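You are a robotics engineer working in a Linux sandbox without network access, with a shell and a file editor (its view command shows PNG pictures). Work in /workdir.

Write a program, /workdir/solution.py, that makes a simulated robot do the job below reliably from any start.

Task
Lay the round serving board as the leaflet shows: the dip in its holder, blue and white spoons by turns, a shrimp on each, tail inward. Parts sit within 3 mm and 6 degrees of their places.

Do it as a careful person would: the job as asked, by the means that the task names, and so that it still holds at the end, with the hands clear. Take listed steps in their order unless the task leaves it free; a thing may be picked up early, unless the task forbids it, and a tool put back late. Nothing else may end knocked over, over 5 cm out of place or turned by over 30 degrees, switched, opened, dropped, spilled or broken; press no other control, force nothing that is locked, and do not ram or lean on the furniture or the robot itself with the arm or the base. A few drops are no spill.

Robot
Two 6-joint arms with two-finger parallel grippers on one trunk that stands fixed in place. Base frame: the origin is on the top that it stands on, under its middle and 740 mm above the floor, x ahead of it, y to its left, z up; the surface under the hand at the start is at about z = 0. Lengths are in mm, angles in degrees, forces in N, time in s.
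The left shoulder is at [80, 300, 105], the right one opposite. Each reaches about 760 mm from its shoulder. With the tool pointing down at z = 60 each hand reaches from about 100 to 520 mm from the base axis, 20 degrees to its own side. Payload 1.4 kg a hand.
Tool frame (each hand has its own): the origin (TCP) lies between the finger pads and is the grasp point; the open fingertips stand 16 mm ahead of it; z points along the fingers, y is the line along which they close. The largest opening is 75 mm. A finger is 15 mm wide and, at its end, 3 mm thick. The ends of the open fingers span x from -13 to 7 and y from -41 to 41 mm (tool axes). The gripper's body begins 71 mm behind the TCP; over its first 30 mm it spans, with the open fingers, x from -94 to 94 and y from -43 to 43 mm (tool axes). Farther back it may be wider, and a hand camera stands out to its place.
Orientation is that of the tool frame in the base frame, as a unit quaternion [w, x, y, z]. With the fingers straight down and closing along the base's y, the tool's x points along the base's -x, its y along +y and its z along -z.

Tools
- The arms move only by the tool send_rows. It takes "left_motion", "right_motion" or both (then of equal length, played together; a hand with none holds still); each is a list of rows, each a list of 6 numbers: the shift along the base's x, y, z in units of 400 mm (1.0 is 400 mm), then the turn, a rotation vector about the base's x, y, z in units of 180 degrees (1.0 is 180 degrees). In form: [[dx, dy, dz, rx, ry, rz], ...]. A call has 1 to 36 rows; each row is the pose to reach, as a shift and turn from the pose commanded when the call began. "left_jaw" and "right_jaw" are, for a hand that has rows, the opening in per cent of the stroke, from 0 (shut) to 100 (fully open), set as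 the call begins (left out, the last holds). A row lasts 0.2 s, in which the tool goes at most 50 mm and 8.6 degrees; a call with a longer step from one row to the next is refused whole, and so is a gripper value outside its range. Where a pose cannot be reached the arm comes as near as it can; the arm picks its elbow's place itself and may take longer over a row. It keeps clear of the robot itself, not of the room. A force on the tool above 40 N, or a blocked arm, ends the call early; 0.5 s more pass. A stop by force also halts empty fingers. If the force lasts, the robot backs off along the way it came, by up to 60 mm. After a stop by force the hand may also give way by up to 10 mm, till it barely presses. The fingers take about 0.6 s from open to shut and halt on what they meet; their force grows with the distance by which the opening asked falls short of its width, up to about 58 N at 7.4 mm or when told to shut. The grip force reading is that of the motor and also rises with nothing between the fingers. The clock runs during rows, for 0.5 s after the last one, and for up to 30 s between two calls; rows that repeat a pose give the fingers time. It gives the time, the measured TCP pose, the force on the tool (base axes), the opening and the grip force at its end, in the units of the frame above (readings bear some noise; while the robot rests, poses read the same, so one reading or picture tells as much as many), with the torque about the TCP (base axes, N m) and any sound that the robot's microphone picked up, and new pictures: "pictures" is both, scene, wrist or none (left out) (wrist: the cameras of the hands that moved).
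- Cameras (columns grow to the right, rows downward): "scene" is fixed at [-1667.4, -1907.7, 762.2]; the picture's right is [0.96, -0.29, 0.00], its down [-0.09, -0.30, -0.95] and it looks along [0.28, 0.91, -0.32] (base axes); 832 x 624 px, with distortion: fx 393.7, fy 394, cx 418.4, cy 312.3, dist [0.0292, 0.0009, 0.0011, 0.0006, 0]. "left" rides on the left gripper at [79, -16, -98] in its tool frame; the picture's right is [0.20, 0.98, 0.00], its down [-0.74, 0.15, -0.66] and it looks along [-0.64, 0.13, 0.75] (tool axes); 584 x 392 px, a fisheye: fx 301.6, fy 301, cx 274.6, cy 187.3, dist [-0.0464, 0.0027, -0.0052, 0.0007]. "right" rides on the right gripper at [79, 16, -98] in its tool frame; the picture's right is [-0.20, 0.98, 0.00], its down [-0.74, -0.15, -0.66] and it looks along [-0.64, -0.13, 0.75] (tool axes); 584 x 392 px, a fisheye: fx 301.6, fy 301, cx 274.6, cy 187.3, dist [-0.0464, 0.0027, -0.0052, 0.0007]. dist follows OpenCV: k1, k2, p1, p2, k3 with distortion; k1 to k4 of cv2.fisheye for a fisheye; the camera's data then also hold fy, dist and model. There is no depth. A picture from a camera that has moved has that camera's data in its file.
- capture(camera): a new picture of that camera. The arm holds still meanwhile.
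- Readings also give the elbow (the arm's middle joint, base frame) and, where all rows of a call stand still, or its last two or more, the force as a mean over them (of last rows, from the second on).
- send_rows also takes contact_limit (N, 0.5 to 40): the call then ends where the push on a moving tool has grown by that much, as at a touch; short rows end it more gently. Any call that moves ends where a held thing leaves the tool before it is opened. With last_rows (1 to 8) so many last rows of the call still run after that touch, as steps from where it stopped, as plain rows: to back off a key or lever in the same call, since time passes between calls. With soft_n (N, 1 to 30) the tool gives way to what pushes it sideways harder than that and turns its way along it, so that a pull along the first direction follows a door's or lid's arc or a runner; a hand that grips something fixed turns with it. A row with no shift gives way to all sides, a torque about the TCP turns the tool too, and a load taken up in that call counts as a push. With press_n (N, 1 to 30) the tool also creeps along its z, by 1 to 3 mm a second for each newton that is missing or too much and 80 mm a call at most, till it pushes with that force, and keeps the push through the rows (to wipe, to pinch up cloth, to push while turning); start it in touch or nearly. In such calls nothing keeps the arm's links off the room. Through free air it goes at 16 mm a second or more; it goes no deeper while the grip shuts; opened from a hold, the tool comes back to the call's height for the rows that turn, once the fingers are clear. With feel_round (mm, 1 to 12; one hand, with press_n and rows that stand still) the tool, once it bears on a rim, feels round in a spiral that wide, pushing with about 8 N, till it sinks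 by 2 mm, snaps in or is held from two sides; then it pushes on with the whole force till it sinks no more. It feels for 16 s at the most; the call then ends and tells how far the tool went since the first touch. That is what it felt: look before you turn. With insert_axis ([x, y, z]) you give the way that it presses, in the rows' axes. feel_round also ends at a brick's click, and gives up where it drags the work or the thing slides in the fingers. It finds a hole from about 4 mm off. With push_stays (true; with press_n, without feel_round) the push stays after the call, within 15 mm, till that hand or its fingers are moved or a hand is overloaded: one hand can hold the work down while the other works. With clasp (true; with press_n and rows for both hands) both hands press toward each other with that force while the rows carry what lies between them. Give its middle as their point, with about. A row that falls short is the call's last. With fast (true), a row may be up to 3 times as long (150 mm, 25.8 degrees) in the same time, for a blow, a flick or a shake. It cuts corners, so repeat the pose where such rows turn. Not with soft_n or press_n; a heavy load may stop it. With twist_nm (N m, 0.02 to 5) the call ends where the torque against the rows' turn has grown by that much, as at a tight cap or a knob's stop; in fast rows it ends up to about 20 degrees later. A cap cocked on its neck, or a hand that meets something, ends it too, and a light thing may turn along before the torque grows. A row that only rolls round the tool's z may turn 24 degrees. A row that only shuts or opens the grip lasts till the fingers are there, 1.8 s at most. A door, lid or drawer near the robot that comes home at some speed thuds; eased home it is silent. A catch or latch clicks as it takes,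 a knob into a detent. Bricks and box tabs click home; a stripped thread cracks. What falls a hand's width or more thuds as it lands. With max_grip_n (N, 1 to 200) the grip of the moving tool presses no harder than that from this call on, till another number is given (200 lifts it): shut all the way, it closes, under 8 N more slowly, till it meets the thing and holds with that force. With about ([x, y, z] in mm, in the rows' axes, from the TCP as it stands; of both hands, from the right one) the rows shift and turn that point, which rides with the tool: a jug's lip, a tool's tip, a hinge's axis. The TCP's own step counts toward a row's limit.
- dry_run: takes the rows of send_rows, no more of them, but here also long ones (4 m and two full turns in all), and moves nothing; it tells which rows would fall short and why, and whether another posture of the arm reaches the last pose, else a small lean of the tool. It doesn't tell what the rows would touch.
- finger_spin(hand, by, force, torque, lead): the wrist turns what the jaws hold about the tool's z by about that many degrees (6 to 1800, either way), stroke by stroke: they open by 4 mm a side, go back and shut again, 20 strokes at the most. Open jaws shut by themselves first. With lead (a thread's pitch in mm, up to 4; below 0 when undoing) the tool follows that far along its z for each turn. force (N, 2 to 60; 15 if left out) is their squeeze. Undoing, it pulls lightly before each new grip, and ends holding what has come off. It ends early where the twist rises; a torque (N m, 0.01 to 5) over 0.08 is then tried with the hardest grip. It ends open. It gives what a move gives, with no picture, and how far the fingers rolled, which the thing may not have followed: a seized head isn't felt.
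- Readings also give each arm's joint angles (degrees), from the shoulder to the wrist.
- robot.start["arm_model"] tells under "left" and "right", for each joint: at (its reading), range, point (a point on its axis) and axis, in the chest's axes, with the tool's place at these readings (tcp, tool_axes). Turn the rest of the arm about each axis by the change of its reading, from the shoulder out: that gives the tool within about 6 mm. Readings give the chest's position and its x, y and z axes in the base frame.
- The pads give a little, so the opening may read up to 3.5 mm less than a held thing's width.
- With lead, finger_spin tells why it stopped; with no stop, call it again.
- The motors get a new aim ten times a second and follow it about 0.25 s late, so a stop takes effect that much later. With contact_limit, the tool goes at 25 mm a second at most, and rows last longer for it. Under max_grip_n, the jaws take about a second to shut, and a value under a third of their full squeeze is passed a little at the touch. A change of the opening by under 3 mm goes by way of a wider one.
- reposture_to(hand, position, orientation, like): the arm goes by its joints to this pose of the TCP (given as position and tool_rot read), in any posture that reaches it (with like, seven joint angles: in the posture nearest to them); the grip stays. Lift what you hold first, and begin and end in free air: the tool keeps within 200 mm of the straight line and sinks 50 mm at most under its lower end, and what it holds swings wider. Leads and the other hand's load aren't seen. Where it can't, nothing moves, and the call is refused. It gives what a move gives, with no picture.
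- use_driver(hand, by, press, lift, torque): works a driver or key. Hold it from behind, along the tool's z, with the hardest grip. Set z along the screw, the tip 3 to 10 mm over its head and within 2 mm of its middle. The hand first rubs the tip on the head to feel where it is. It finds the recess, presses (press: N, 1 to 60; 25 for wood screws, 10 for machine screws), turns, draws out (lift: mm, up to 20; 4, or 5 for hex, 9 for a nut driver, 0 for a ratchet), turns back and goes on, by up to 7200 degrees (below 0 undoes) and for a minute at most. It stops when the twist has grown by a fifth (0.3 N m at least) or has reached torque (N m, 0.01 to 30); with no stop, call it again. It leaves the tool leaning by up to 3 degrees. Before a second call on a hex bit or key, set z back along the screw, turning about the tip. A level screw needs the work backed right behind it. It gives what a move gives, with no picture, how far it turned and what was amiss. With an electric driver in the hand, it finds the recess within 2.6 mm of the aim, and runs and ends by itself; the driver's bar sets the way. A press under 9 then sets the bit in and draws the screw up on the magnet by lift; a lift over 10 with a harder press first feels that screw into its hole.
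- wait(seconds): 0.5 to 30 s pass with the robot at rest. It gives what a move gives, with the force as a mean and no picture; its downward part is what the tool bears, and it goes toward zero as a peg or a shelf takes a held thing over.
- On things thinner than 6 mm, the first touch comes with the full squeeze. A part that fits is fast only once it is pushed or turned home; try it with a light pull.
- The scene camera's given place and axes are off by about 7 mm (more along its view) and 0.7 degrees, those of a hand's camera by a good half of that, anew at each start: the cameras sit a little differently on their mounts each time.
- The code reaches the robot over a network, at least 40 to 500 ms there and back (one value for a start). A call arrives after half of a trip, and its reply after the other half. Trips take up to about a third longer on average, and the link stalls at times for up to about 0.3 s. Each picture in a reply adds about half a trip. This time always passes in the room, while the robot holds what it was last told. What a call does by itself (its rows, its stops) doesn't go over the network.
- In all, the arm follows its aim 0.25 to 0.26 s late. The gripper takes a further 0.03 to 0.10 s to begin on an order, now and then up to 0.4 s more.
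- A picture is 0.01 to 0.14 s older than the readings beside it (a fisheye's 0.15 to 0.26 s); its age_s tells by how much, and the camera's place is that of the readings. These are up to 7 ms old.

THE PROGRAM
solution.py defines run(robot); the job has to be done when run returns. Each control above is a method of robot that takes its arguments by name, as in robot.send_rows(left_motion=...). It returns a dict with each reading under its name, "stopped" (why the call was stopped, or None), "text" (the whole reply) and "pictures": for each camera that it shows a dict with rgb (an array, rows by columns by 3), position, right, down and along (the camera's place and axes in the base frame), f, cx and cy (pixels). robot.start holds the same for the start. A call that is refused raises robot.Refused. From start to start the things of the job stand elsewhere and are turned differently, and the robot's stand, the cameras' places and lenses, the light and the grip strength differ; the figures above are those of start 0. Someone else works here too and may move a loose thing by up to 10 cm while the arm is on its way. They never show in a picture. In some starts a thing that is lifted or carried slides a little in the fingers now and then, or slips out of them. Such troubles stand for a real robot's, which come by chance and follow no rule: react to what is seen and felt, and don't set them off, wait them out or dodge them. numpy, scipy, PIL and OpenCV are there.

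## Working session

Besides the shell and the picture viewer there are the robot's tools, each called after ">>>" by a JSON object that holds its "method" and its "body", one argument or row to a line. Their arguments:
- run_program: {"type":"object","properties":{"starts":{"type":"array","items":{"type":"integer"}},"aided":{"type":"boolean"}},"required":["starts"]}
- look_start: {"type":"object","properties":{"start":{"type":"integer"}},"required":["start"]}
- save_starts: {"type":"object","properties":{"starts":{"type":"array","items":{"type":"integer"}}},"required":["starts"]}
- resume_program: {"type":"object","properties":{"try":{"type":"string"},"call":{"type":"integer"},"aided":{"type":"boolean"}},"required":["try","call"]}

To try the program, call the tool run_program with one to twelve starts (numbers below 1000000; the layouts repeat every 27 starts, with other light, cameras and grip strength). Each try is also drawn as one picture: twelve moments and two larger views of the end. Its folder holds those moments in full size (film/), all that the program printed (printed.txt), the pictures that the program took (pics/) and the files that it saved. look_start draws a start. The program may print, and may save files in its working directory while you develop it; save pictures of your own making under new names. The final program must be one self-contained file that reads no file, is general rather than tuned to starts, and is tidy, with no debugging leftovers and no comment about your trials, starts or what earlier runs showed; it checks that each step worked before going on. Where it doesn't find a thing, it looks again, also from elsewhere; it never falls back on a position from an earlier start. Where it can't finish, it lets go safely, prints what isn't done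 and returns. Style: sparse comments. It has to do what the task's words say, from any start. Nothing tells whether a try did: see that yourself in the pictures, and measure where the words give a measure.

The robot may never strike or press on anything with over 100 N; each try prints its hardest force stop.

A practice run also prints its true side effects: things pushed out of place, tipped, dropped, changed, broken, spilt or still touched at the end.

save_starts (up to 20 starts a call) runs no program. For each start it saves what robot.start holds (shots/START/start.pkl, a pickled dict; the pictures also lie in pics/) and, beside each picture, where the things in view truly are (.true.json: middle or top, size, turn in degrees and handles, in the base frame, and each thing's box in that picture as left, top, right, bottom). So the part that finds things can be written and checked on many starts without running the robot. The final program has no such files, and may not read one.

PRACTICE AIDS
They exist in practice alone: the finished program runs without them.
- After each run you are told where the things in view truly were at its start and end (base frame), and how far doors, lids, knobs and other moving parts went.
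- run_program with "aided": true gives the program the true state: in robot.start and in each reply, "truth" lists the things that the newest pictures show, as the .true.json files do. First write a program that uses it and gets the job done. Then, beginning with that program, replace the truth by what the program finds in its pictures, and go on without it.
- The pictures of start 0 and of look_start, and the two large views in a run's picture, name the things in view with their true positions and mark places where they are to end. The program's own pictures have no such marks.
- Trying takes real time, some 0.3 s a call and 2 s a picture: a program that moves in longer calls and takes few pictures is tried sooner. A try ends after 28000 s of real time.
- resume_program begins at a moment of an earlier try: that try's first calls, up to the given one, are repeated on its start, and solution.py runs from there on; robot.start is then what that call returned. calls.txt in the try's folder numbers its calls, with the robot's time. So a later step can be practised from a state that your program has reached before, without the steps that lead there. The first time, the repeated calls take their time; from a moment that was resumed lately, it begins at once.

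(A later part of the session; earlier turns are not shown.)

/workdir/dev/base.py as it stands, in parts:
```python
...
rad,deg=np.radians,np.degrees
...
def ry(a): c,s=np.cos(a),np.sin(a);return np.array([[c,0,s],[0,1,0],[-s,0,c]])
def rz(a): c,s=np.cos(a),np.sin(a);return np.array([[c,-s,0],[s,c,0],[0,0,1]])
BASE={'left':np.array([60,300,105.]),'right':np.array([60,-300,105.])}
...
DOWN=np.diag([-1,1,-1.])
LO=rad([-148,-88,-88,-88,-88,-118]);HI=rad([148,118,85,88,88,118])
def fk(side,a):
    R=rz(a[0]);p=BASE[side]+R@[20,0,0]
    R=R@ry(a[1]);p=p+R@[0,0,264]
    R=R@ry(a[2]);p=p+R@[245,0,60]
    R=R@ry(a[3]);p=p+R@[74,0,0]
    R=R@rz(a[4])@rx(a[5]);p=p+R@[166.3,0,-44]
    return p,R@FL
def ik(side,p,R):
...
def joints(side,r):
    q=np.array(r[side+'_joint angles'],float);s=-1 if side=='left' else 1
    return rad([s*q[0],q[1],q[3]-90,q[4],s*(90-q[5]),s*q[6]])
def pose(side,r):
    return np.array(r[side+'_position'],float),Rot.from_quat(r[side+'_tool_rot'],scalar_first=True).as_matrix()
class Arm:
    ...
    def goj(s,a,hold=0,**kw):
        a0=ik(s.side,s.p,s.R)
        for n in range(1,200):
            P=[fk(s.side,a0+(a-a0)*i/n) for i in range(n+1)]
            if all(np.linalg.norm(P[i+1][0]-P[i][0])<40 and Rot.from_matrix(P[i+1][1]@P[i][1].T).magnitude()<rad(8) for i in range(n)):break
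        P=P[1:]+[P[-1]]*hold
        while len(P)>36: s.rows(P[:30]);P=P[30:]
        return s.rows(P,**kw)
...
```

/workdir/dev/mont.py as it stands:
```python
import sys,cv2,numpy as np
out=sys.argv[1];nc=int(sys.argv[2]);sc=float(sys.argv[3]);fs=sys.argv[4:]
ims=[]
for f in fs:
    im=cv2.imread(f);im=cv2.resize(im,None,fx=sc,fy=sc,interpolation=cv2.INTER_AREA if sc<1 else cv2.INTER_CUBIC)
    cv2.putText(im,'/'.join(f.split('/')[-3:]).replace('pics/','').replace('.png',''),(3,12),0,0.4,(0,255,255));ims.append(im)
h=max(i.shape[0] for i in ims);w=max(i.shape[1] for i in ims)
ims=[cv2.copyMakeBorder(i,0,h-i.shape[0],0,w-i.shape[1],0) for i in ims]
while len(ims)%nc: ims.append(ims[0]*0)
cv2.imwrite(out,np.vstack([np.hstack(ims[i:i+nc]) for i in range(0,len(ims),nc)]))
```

View /workdir/view/m.png

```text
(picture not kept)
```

View /workdir/runs/004_start0/film.png

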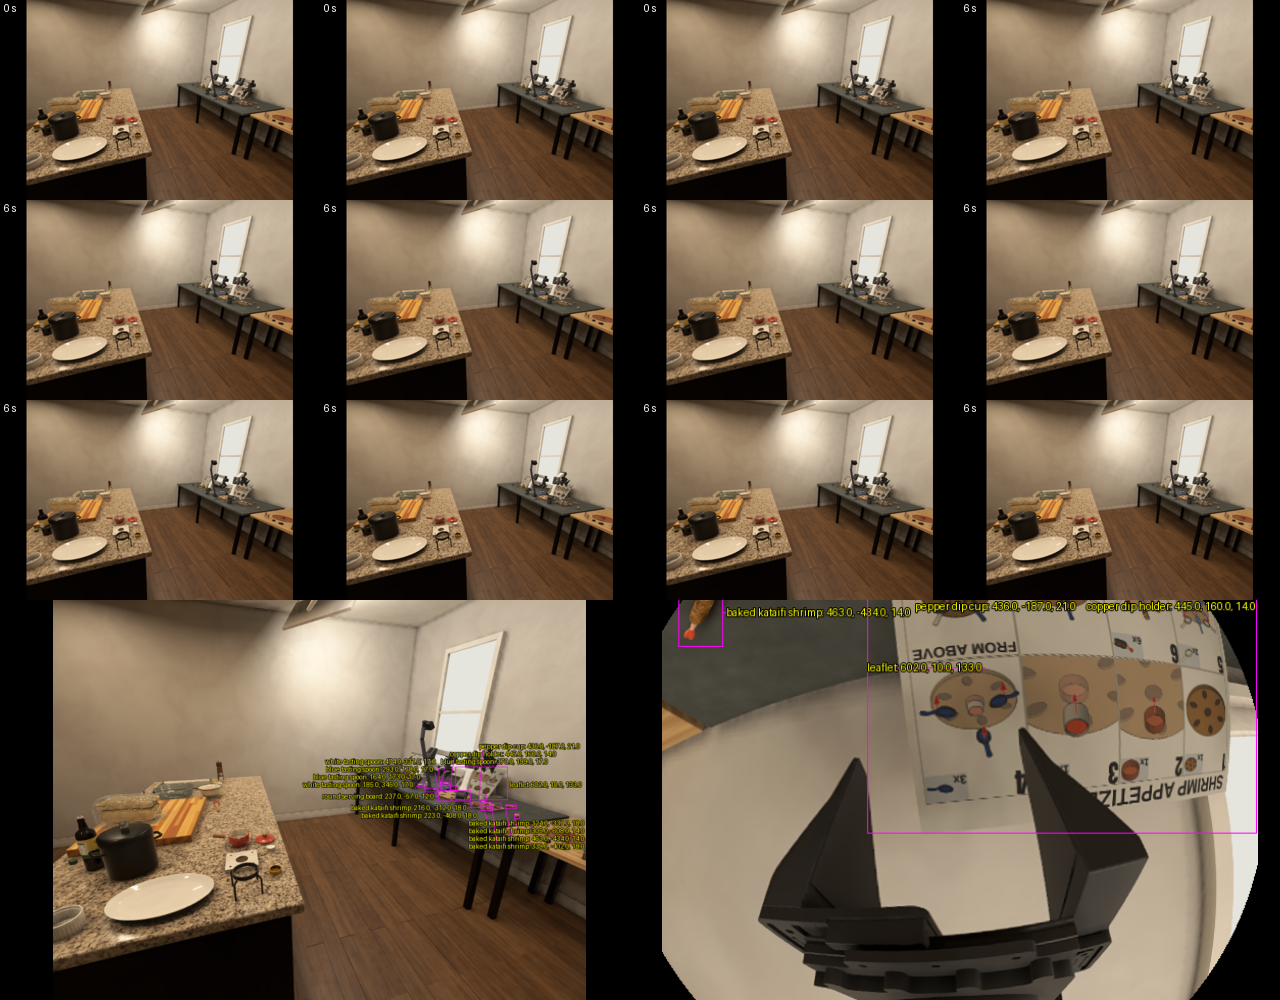

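```bash
cd /workdir; cat > dev/ex1.py <<'E'
def run(robot):
    log=[]
    A=Arm(robot,'right')
    def shot(a):
        a=rad(a)
        r=A.goj(a,hold=2,pictures='wrist');log.append((a,r))
        print(r['time_s'],deg(a),deg(joints('right',r)-a),pose('right',r)[0],pose('right',r)[0]-A.p,r['right_ft_force'])
        pickle.dump(log,open('log.pkl','wb'))
    shot([30,0,-10,75,0,0])
    for p,t in (([430,-110,160],25),([480,-130,150],30),([515,-140,140],35),([535,-140,135],40),([530,-140,130],35),([520,-40,135],40),([400,-100,200],35)):
        shot(deg(ik('right',np.array(p),ry(rad(-t))@DOWN)))
    shot([54,-25,20,85,0,0])
    shot([54,-10,15,85,0,0])
    shot([54,0,-5,85,0,0])
    shot([25,0,-5,85,0,-90])
    shot([15,0,-5,85,0,-90])
    shot([15,0,-5,85,0,90])
    shot([0,-25,20,85,0,0])
E
cat dev/base.py dev/ex1.py > solution.py; python3 - <<'E'
import sys;sys.path.insert(0,'/workdir/dev')
from base import *
for p,t in (([430,-110,160],25),([480,-130,150],30),([515,-140,140],35),([535,-140,135],40),([530,-140,130],35),([520,-40,135],40),([400,-100,200],35)):
    print(deg(ik('right',np.array(p),ry(rad(-t))@DOWN)))
E
```

```text
[ 29.23  20.67 -17.39  64.57 -11.91  26.89]
[ 24.39  24.03 -18.34  56.57 -11.92  21.44]
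[ 22.02  25.85 -16.86  48.02 -12.42  18.33]
[ 21.71  25.78 -13.46  39.74 -13.76  16.96]
[ 21.29  29.17 -19.49  47.19 -12.02  17.7 ]
[ 33.91  35.56 -29.01  48.59 -21.01  27.24]
[ 35.47   9.38  -9.45  60.37 -19.44  30.27]
```

>>> {"method": "run_program", "body": {
  "starts": [0],
  "aided": true
}}

```text
start 0: the program ran to its end; ended at 31 s after 15 calls; force stops 0; side effects: none; picture: runs/005_start0/film.png
truly, at the start (base frame, mm): round serving board middle [237.0, -57.0, 12.0], turned -82.0 degrees; blue tasting spoon middle [164.0, 173.0, 17.0], turned 151.0 degrees; baked kataifi shrimp middle [216.0, -312.0, 18.0], turned -82.0 degrees; white tasting spoon middle [185.0, 345.0, 17.0], turned -95.0 degrees; baked kataifi shrimp middle [223.0, -408.0, 18.0], turned -91.0 degrees; blue tasting spoon middle [293.0, 178.0, 17.0], turned 81.0 degrees; baked kataifi shrimp middle [324.0, -337.0, 18.0], turned -175.0 degrees; white tasting spoon middle [275.0, 347.0, 17.0], turned 74.0 degrees; baked kataifi shrimp middle [305.0, -608.0, 14.0], turned 46.0 degrees; blue tasting spoon middle [370.0, 199.0, 17.0], turned 94.0 degrees; baked kataifi shrimp middle [463.0, -434.0, 14.0], turned 117.0 degrees; white tasting spoon middle [474.0, 331.0, 17.0], turned 179.0 degrees; baked kataifi shrimp middle [339.0, -402.0, 18.0], turned -90.0 degrees; copper dip holder middle [445.0, 160.0, 14.0], turned -90.0 degrees; pepper dip cup middle [436.0, -187.0, 21.0], turned -168.0 degrees; aluminium oven tray middle [278.0, -358.0, 6.0], turned -87.0 degrees
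truly, at the end (base frame, mm): round serving board middle [237.0, -57.0, 12.0], turned -82.0 degrees; blue tasting spoon middle [164.0, 173.0, 17.0], turned 151.0 degrees; baked kataifi shrimp middle [216.0, -312.0, 18.0], turned -82.0 degrees; white tasting spoon middle [185.0, 345.0, 17.0], turned -95.0 degrees; baked kataifi shrimp middle [223.0, -408.0, 18.0], turned -91.0 degrees; blue tasting spoon middle [293.0, 178.0, 17.0], turned 81.0 degrees; baked kataifi shrimp middle [324.0, -337.0, 18.0], turned -175.0 degrees; white tasting spoon middle [275.0, 347.0, 17.0], turned 74.0 degrees; baked kataifi shrimp middle [305.0, -608.0, 14.0], turned 46.0 degrees; blue tasting spoon middle [370.0, 199.0, 17.0], turned 94.0 degrees; baked kataifi shrimp middle [463.0, -434.0, 14.0], turned 117.0 degrees; white tasting spoon middle [474.0, 331.0, 17.0], turned 179.0 degrees; baked kataifi shrimp middle [339.0, -402.0, 18.0], turned -90.0 degrees; copper dip holder middle [445.0, 160.0, 14.0], turned -90.0 degrees; pepper dip cup middle [436.0, -187.0, 21.0], turned -168.0 degrees; aluminium oven tray middle [278.0, -358.0, 6.0], turned -87.0 degrees
2.2 [ 30.   0. -10.  75.   0.   0.] [-0.1  0.6 -0.8  0.5  0.5  0.1] [ 331.2 -142.1  234.7] [0.54 1.63 0.45] [1.5, 0.2, 1.4]
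4.1 [ 29.23  20.67 -17.39  64.57 -11.91  26.89] [ 0.27 -0.37 -0.21  0.83  0.41 -0.59] [ 425.7 -109.3  162.5] [-4.3  0.7  2.5] [-2.6, -1.2, -1.7]
5.5 [ 24.39  24.03 -18.34  56.57 -11.92  21.44] [ 0.21 -0.93  0.34  0.33  0.22  0.26] [ 475.8 -128.8  154.6] [-4.2  1.2  4.6] [-1.4, -0.2, 0.3]
6.8 [ 22.02  25.85 -16.86  48.02 -12.42  18.33] [ 0.28 -0.55 -1.14  0.98  0.42  0.27] [ 513.5 -137.   149.2] [-1.5  3.   9.2] [-0.8, 0.3, 0.7]
8.0 [ 21.71  25.78 -13.46  39.74 -13.76  16.96] [ 0.09 -0.38 -1.24  1.16  0.36  0.34] [ 534.2 -138.1  143.1] [-0.8  1.9  8.1] [-0.9, 0.5, 0.7]
9.3 [ 21.29  29.17 -19.49  47.19 -12.02  17.7 ] [ 0.31 -0.37 -0.21  0.21 -0.28 -0.4 ] [ 529.1 -139.   134. ] [-0.9  1.   4. ] [-2.2, 0.1, -0.4]
10.9 [ 33.91  35.56 -29.01  48.59 -21.01  27.24] [-0.21 -0.66  0.11  0.21  0.51 -0.44] [518.9 -41.6 139.6] [-1.1 -1.6  4.6] [-2.7, -3.2, -1.7]
12.7 [ 35.47   9.38  -9.45  60.37 -19.44  30.27] [-0.37  0.82 -0.65 -0.47 -0.46 -0.87] [ 406.1 -101.1  199. ] [ 6.1 -1.1 -1. ] [1.9, 0.5, 0.9]
15.4 [ 54. -25.  20.  85.   0.   0.] [-0.4  0.5 -0.6  0.  -0.3  0.3] [ 148.3 -181.1  182.5] [2.68 1.06 1.4 ] [0.7, 1.0, 1.8]
16.8 [ 54. -10.  15.  85.   0.   0.] [ 0.3 -0.4  0.7  0.1 -0.4  0.6] [ 163.6 -157.6  161.7] [-1.88 -2.78 -1.41] [-1.8, -1.2, -1.0]
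18.5 [54.  0. -5. 85.  0.  0.] [ 0.4 -0.4  0.4  0.1 -0.1  0.6] [208.4 -92.5 206.1] [-2.8  -0.61  0.26] [-1.6, -1.4, -1.4]
21.1 [ 25.   0.  -5.  85.   0. -90.] [ 0.6  0.5 -0.2 -0.1 -0.4  0.6] [ 351.7 -210.3  212.2] [ 0.7   2.55 -1.28] [-1.8, -0.2, -1.6]
22.6 [ 15.   0.  -5.  85.   0. -90.] [ 0.5  0.2  0.1 -0.3 -0.4  0.6] [ 362.5 -262.9  212.2] [ 0.79  1.81 -1.28] [1.6, 1.5, 0.9]
28.3 [15.  0. -5. 85.  0. 90.] [ 0.   0.3 -0.2  0.2  0.1 -0.7] [ 338.6 -179.7  213.2] [-0.34  0.01 -0.28] [0.3, 0.8, 0.6]
31.3 [  0. -25.  20.  85.   0.   0.] [-0.1  0.6 -0.7  0.  -0.2  0.1] [ 208.5 -300.4  182.9] [ 2.84 -0.4   1.8 ] [-0.1, 0.4, 1.5]
```

```bash
cd /workdir; python3 dev/mont.py view/m.png 3 0.9 runs/005_start0/pics/0{04,05,06,07,09,10,11,12,13,14,15,08}_right.png
```

```text
[ WARN:0@0.009] global loadsave.cpp:275 findDecoder imread_('runs/005_start0/pics/004_right.png'): can't open/read file: check file path/integrity
Traceback (most recent call last):
  File "/workdir/dev/mont.py", line 5, in <module>
    im=cv2.imread(f);im=cv2.resize(im,None,fx=sc,fy=sc,interpolation=cv2.INTER_AREA if sc<1 else cv2.INTER_CUBIC)
                        ~~~~~~~~~~^^^^^^^^^^^^^^^^^^^^^^^^^^^^^^^^^^^^^^^^^^^^^^^^^^^^^^^^^^^^^^^^^^^^^^^^^^^^^^^
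cv2.error: OpenCV(4.12.0) /io/opencv/modules/imgproc/src/resize.cpp:4208: error: (-215:Assertion failed) !ssize.empty() in function 'resize'
```

View /workdir/view/m.png

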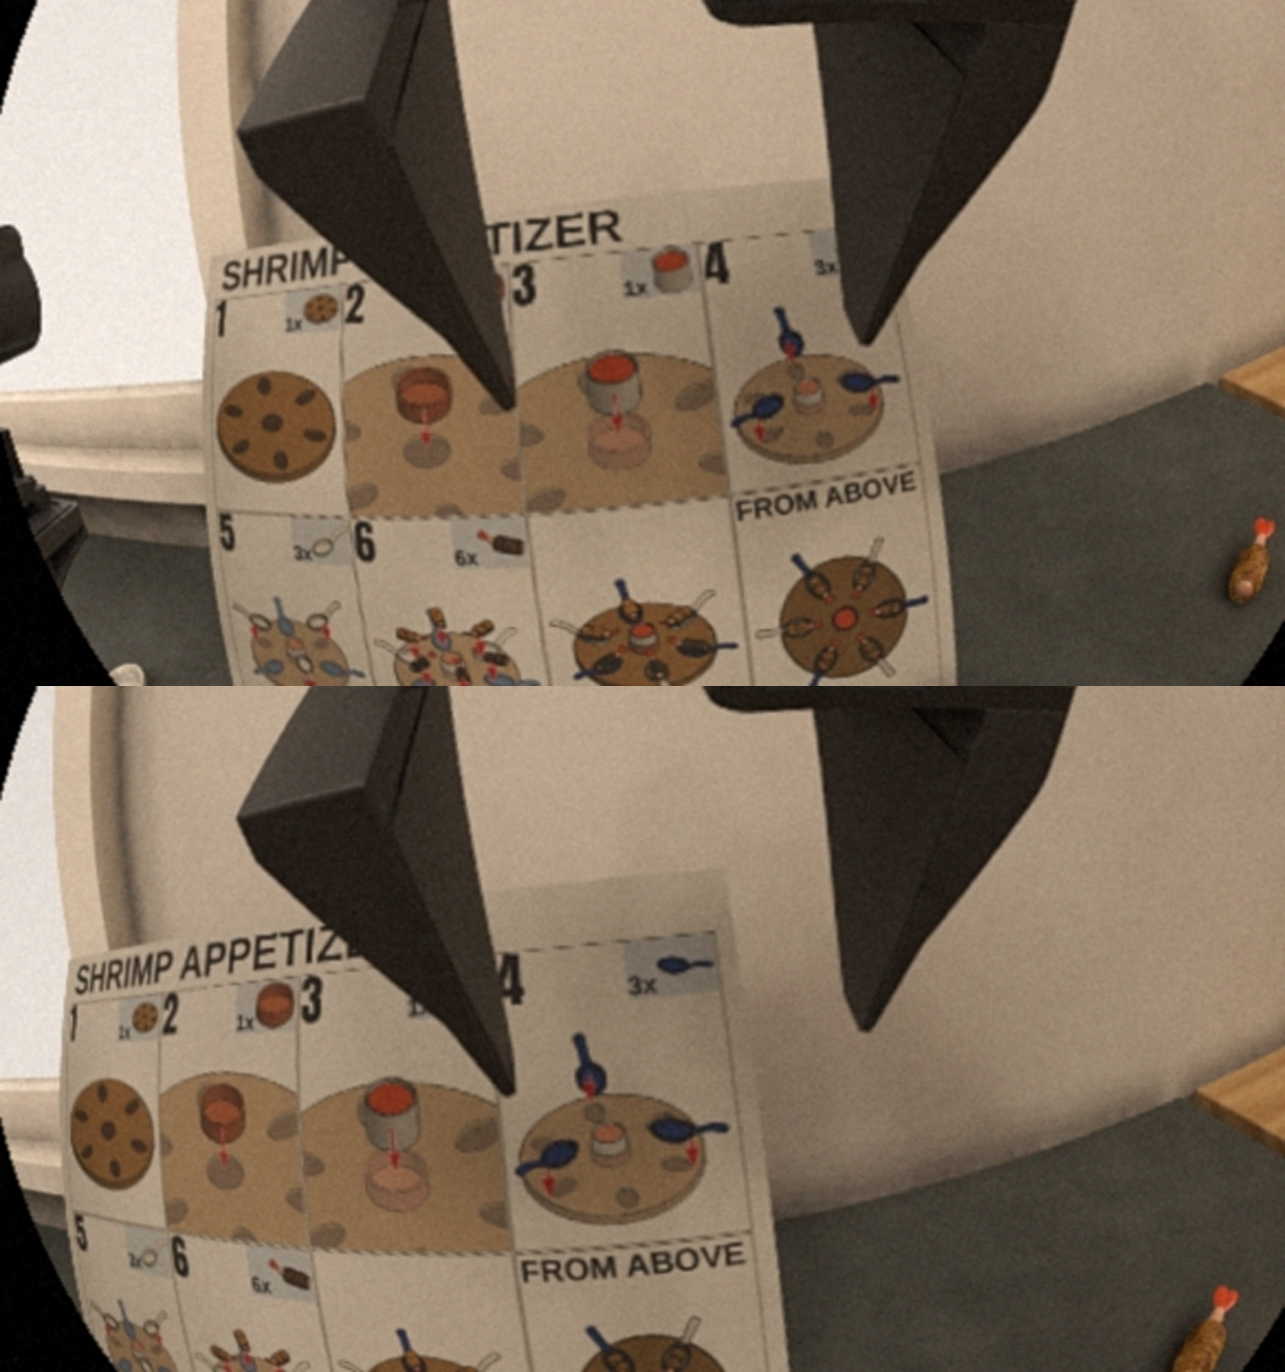

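```bash
cd /workdir; ls -la runs/005_start0 runs/005_start0/pics | head -50; df -h . | tail -1; cat > dev/util.py <<'E'
import cv2,numpy as np
def mont(ims,nc,sc=1,out='/workdir/view/m.png',labels=None,rgb=True):
    o=[]
    for k,im in enumerate(ims):
        im=np.ascontiguousarray(im[:,:,::-1] if rgb else im)
        im=cv2.resize(im,None,fx=sc,fy=sc,interpolation=cv2.INTER_AREA if sc<1 else cv2.INTER_CUBIC)
        cv2.putText(im,str(labels[k] if labels else k),(3,13),0,0.45,(0,255,255));o.append(im)
    h=max(i.shape[0] for i in o);w=max(i.shape[1] for i in o)
    o=[cv2.copyMakeBorder(i,0,h-i.shape[0],0,w-i.shape[1],0) for i in o]
    while len(o)%nc: o.append(o[0]*0)
    cv2.imwrite(out,np.vstack([np.hstack(o[i:i+nc]) for i in range(0,len(o),nc)]))
E
cd dev; python3 -c "
from util import *;import pickle
L=pickle.load(open('../runs/005_start0/log.pkl','rb'))
k=[2,3,4,5,8,9,10,11,12,13,14,7]
mont([L[i][1]['pictures']['right']['rgb'] for i in k],3,0.9,labels=k)"
```

```text
runs/005_start0:
total 11192
drwxr-xr-x 4 agent agent     4096 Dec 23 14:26 .
drwxr-xr-x 5 agent agent     4096 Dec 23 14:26 ..
-rw-r--r-- 1 agent agent      285 Jan  1  1970 calls.txt
drwxr-xr-x 2 agent agent     4096 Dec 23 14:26 film
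-rw-r--r-- 1 agent agent  1052110 Jan  1  1970 film.png
-rw-r--r-- 1 agent agent 10376605 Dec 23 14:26 log.pkl
drwxr-xr-x 2 agent agent     4096 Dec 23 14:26 pics
-rw-r--r-- 1 agent agent     2017 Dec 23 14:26 printed.txt
-rw-r--r-- 1 agent agent     3804 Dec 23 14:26 solution.py

runs/005_start0/pics:
total 6768
drwxr-xr-x 2 agent agent   4096 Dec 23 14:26 .
drwxr-xr-x 4 agent agent   4096 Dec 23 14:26 ..
-rw-r--r-- 1 agent agent    271 Jan  1  1970 000_left.json
-rw-r--r-- 1 agent agent 328496 Jan  1  1970 000_left.png
-rw-r--r-- 1 agent agent    275 Jan  1  1970 000_right.json
-rw-r--r-- 1 agent agent 357536 Jan  1  1970 000_right.png
-rw-r--r-- 1 agent agent    275 Jan  1  1970 000_scene.json
-rw-r--r-- 1 agent agent 666179 Jan  1  1970 000_scene.png
-rw-r--r-- 1 agent agent    272 Jan  1  1970 001_right.json
-rw-r--r-- 1 agent agent 364462 Jan  1  1970 001_right.png
-rw-r--r-- 1 agent agent    272 Jan  1  1970 002_right.json
-rw-r--r-- 1 agent agent 362776 Jan  1  1970 002_right.png
-rw-r--r-- 1 agent agent    272 Jan  1  1970 003_right.json
-rw-r--r-- 1 agent agent 363931 Jan  1  1970 003_right.png
-rw-r--r-- 1 agent agent    273 Jan  1  1970 005_right.json
-rw-r--r-- 1 agent agent 363008 Jan  1  1970 005_right.png
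-rw-r--r-- 1 agent agent    272 Jan  1  1970 006_right.json
-rw-r--r-- 1 agent agent 361041 Jan  1  1970 006_right.png
-rw-r--r-- 1 agent agent    273 Jan  1  1970 007_right.json
-rw-r--r-- 1 agent agent 362883 Jan  1  1970 007_right.png
-rw-r--r-- 1 agent agent    271 Jan  1  1970 008_right.json
-rw-r--r-- 1 agent agent 369121 Jan  1  1970 008_right.png
-rw-r--r-- 1 agent agent    270 Jan  1  1970 010_right.json
-rw-r--r-- 1 agent agent 359545 Jan  1  1970 010_right.png
-rw-r--r-- 1 agent agent    272 Jan  1  1970 011_right.json
-rw-r--r-- 1 agent agent 365959 Jan  1  1970 011_right.png
-rw-r--r-- 1 agent agent    274 Jan  1  1970 012_right.json
-rw-r--r-- 1 agent agent 365259 Jan  1  1970 012_right.png
-rw-r--r-- 1 agent agent    273 Jan  1  1970 014_right.json
-rw-r--r-- 1 agent agent 367507 Jan  1  1970 014_right.png
-rw-r--r-- 1 agent agent    275 Jan  1  1970 015_right.json
-rw-r--r-- 1 agent agent 372071 Jan  1  1970 015_right.png
-rw-r--r-- 1 agent agent    276 Jan  1  1970 016_right.json
-rw-r--r-- 1 agent agent 363307 Jan  1  1970 016_right.png
-rw-r--r-- 1 agent agent    273 Jan  1  1970 018_right.json
-rw-r--r-- 1 agent agent 359165 Jan  1  1970 018_right.png
/dev/vda        252G  1.5G   80G   2% /
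```

View /workdir/view/m.png

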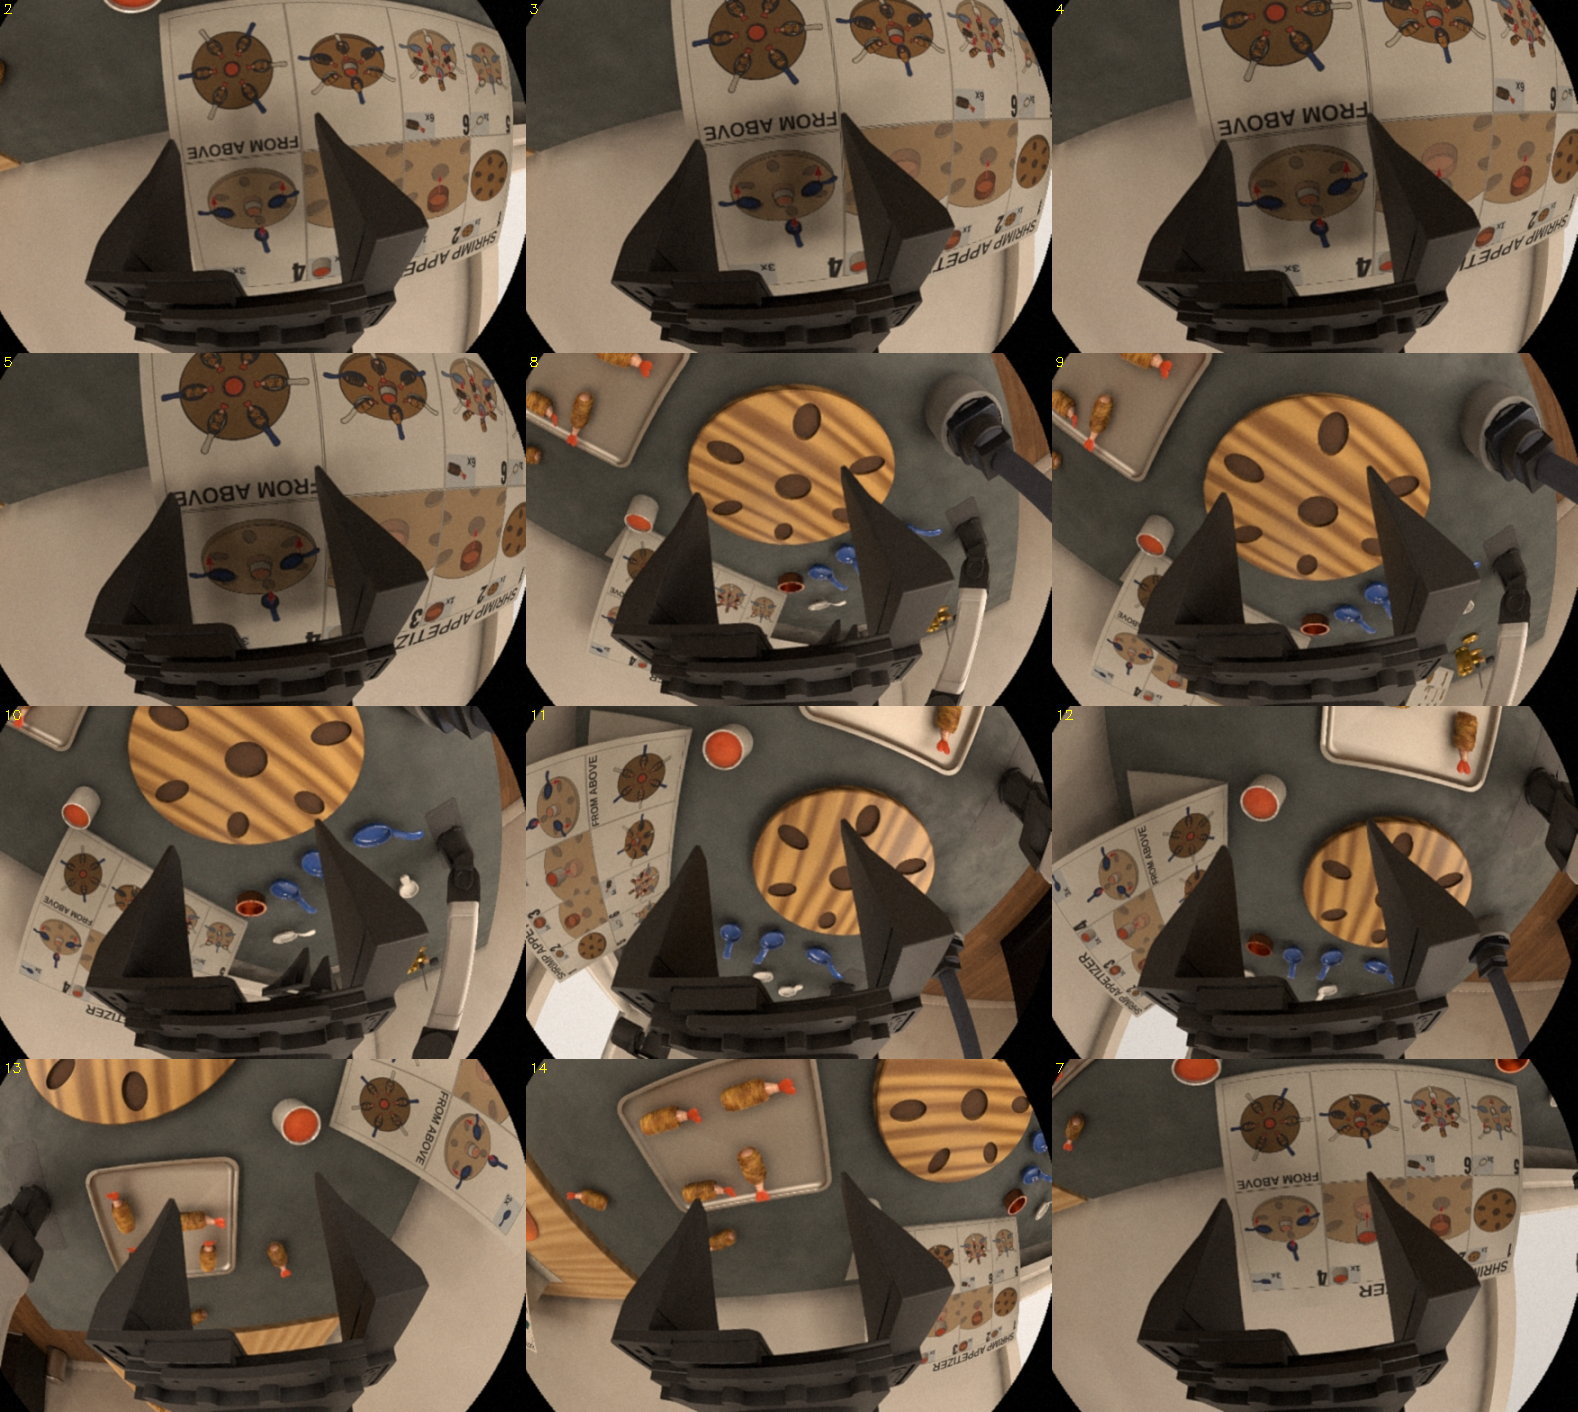

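```bash
cd /workdir/dev; cat >> base.py <<'E'
class Cam:
    def __init__(s,pic,p=None,R=None):
        s.f=np.array([pic['f'],pic['fy']]);s.c=np.array([pic['cx'],pic['cy']]);s.k=np.array(pic['dist'])
        s.p=np.array(pic['position'],float) if p is None else p
        s.R=np.stack([pic['right'],pic['down'],pic['along']],1) if R is None else R
    def dist(s,t): t2=t*t;k=s.k;return t*(1+t2*(k[0]+t2*(k[1]+t2*(k[2]+t2*k[3]))))
    def proj(s,X):
        v=(np.asarray(X,float)-s.p)@s.R;r=np.hypot(v[...,0],v[...,1])+1e-12
        return v[...,:2]*(s.dist(np.minimum(np.arctan2(r,v[...,2]),1.6))/r)[...,None]*s.f+s.c
    def ray(s,uv):
        m=(np.asarray(uv,float)-s.c)/s.f;d=np.hypot(m[...,0],m[...,1])+1e-12;t=d.copy()
        for _ in range(12): t=t+d-s.dist(t)
        return np.concatenate([m*(np.sin(t)/d)[...,None],np.cos(t)[...,None]],-1)@s.R.T
    def hit(s,uv,z):
        v=s.ray(uv);return s.p+v*((z-s.p[2])/v[...,2])[...,None]
E
cat > leaf.py <<'E'
from base import *;from util import *
L=pickle.load(open('../runs/005_start0/log.pkl','rb'))
cs={2:(232/.9,69/.9),3:((755-526)/.9,33/.9),5:(234/.9,(386-353)/.9),4:((1275-1052)/.9,13/.9)}
ims=[]
for i,c in cs.items():
    pic=L[i][1]['pictures']['right'];C=Cam(pic);v=C.ray(c)
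    a=rad(-4);n=rz(a)@np.array([-0.81,0,0.59]);e1=rz(a)@np.array([0,-1,0.]);e2=np.cross(e1,n)
    X0=C.p+v*((np.array([602,10,133])-C.p)@n)/(v@n)
    g=np.linspace(-45,45,750);X=X0+g[None,:,None]*e1+g[:,None,None]*e2
    uv=C.proj(X).astype(np.float32)
    ims.append(np.clip(cv2.remap(pic['rgb'],uv[...,0],uv[...,1],cv2.INTER_LANCZOS4)*1.7,0,255).astype(np.uint8))
im=L[9][1]['pictures']['right']['rgb'][30:210,160:400]
d=pickle.load(open('../shots/3/start.pkl','rb'))['pictures']['left']['rgb'][0:110,80:320]
mont(ims[:2]+[cv2.resize(im,None,fx=3.1,fy=3.1,interpolation=cv2.INTER_CUBIC),cv2.resize(d,None,fx=3.1,fy=3.1,interpolation=cv2.INTER_CUBIC)],2)
E
python3 leaf.py
```

```text
(no output)
```

View /workdir/view/m.png

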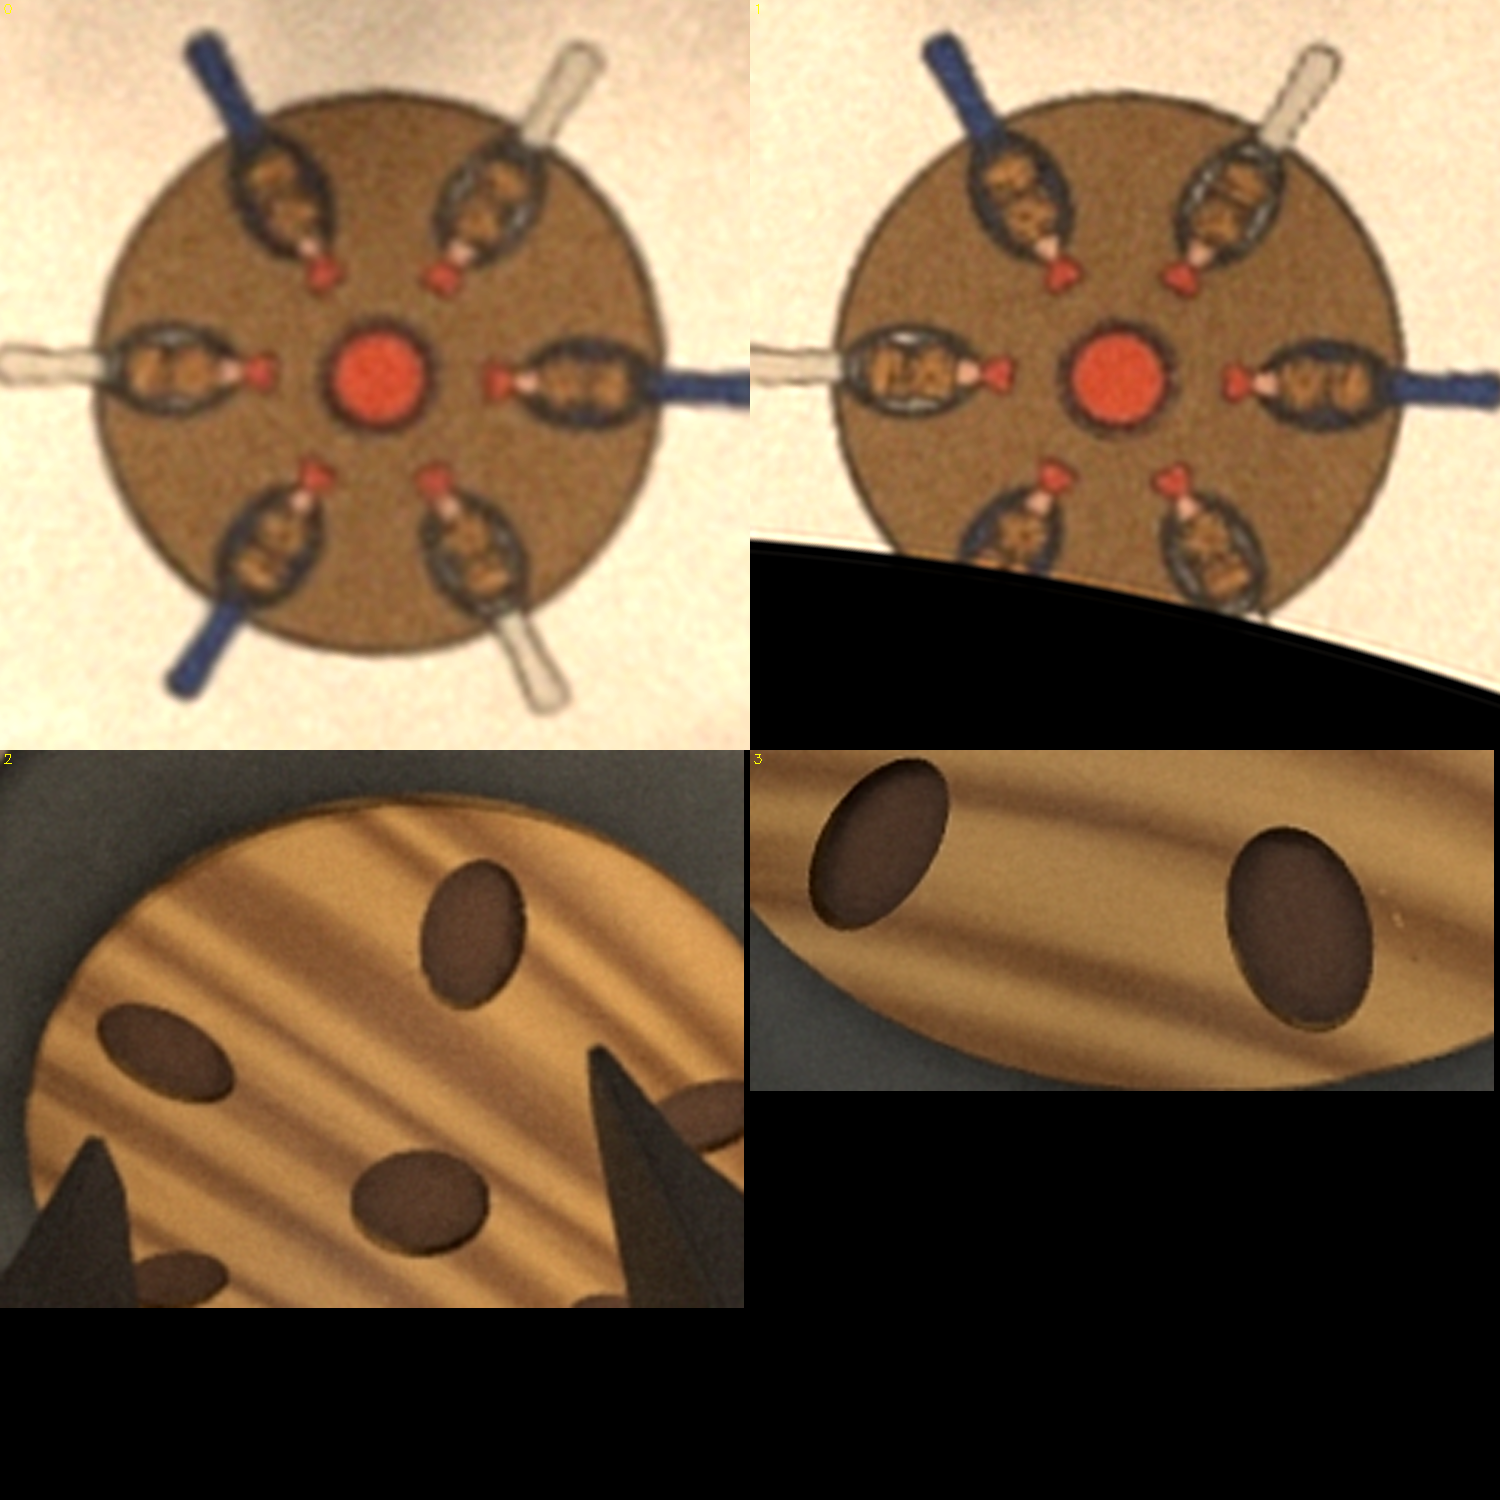

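```bash
cd /workdir; cat > dev/ex2.py <<'E'
def run(robot):
    log=[];rng=np.random.default_rng(0)
    b=[t for t in robot.start['truth'] if 'board' in t['name']][0];B=np.array(b['centre'][:2]+[23.])
    marks=np.array([B+rz(rad(b['yaw']+60*k))@[98,0,0] for k in range(6)]+[B])
    try:
      for side in ('right','left'):
        if abs(B[1]-BASE[side][1])>450: continue
        A=Arm(robot,side);p0,R0=pose(side,robot.start);C0=Cam(robot.start['pictures'][side])
        cp,cR=R0.T@(C0.p-p0),R0.T@C0.R
        def ok(a):
            p,R=fk(side,a)
            P=p+np.array([[0,45,16],[0,-45,16],[94,45,-71],[94,-45,-71],[-94,60,-71],[-94,-60,-71],[-120,0,-190],[-44,70,-190],[-44,-70,-190]])@R.T
            if P[:,2].min()<62 or (P[:,0]-0.7*P[:,2]).max()>410: return False
            if np.hypot(P[:,0],P[:,1]).min()<130 or np.hypot(*(P-BASE[side])[:,:2].T).min()<90: return False
            if (P[:,1]*np.sign(BASE[side][1])).min()<-180: return False
            return True
        def sees(a):
            p,R=fk(side,a);uv=Cam(robot.start['pictures'][side],p+R@cp,R@cR).proj(marks)
            u,v=uv.T
            vis=(v>15)&(np.hypot(u-275,v-187)<290)&(u>15)&((v<130)|((v<290)&(abs(u-275)<65))|((v<250)&(abs(u-275)>190)))
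            return vis.sum()>=4
        a=joints(side,robot.start);home=a.copy()
        for k in range(45 if abs(B[1])>150 else 30):
            for _ in range(200000):
                n=rng.uniform(LO+.05,HI-.05);n[0]=rng.uniform(-1.8,1.8);n[4]=rng.normal()*.25;n[3]=rad(rng.uniform(55,100))-n[1]-n[2]
                if abs(n[3])<HI[3]-.03 and ok(n) and sees(n) and all(ok(a+(n-a)*t) for t in np.linspace(0.3 if k==0 else 0,1,12)): break
            else: print('none');break
            a=n;r=A.goj(a,hold=3,pictures='wrist',jaw=100);log.append((side,a,r))
            if r['stopped']: return
        for jaw in (75,50,25,0,100):
            r=A.goj(a,hold=5,pictures='wrist',jaw=jaw);log.append((side,a,r))
        n=rad([0,-20,15,85,0,0]);n[0]=a[0];A.goj(n);n[0]=rad(50)*np.sign(BASE[side][1]);A.goj(n)
    finally:
        pickle.dump((robot.start,log),open('log.pkl','wb'))
E
cat dev/base.py dev/ex2.py > solution.py
```

```text
(no output)
```

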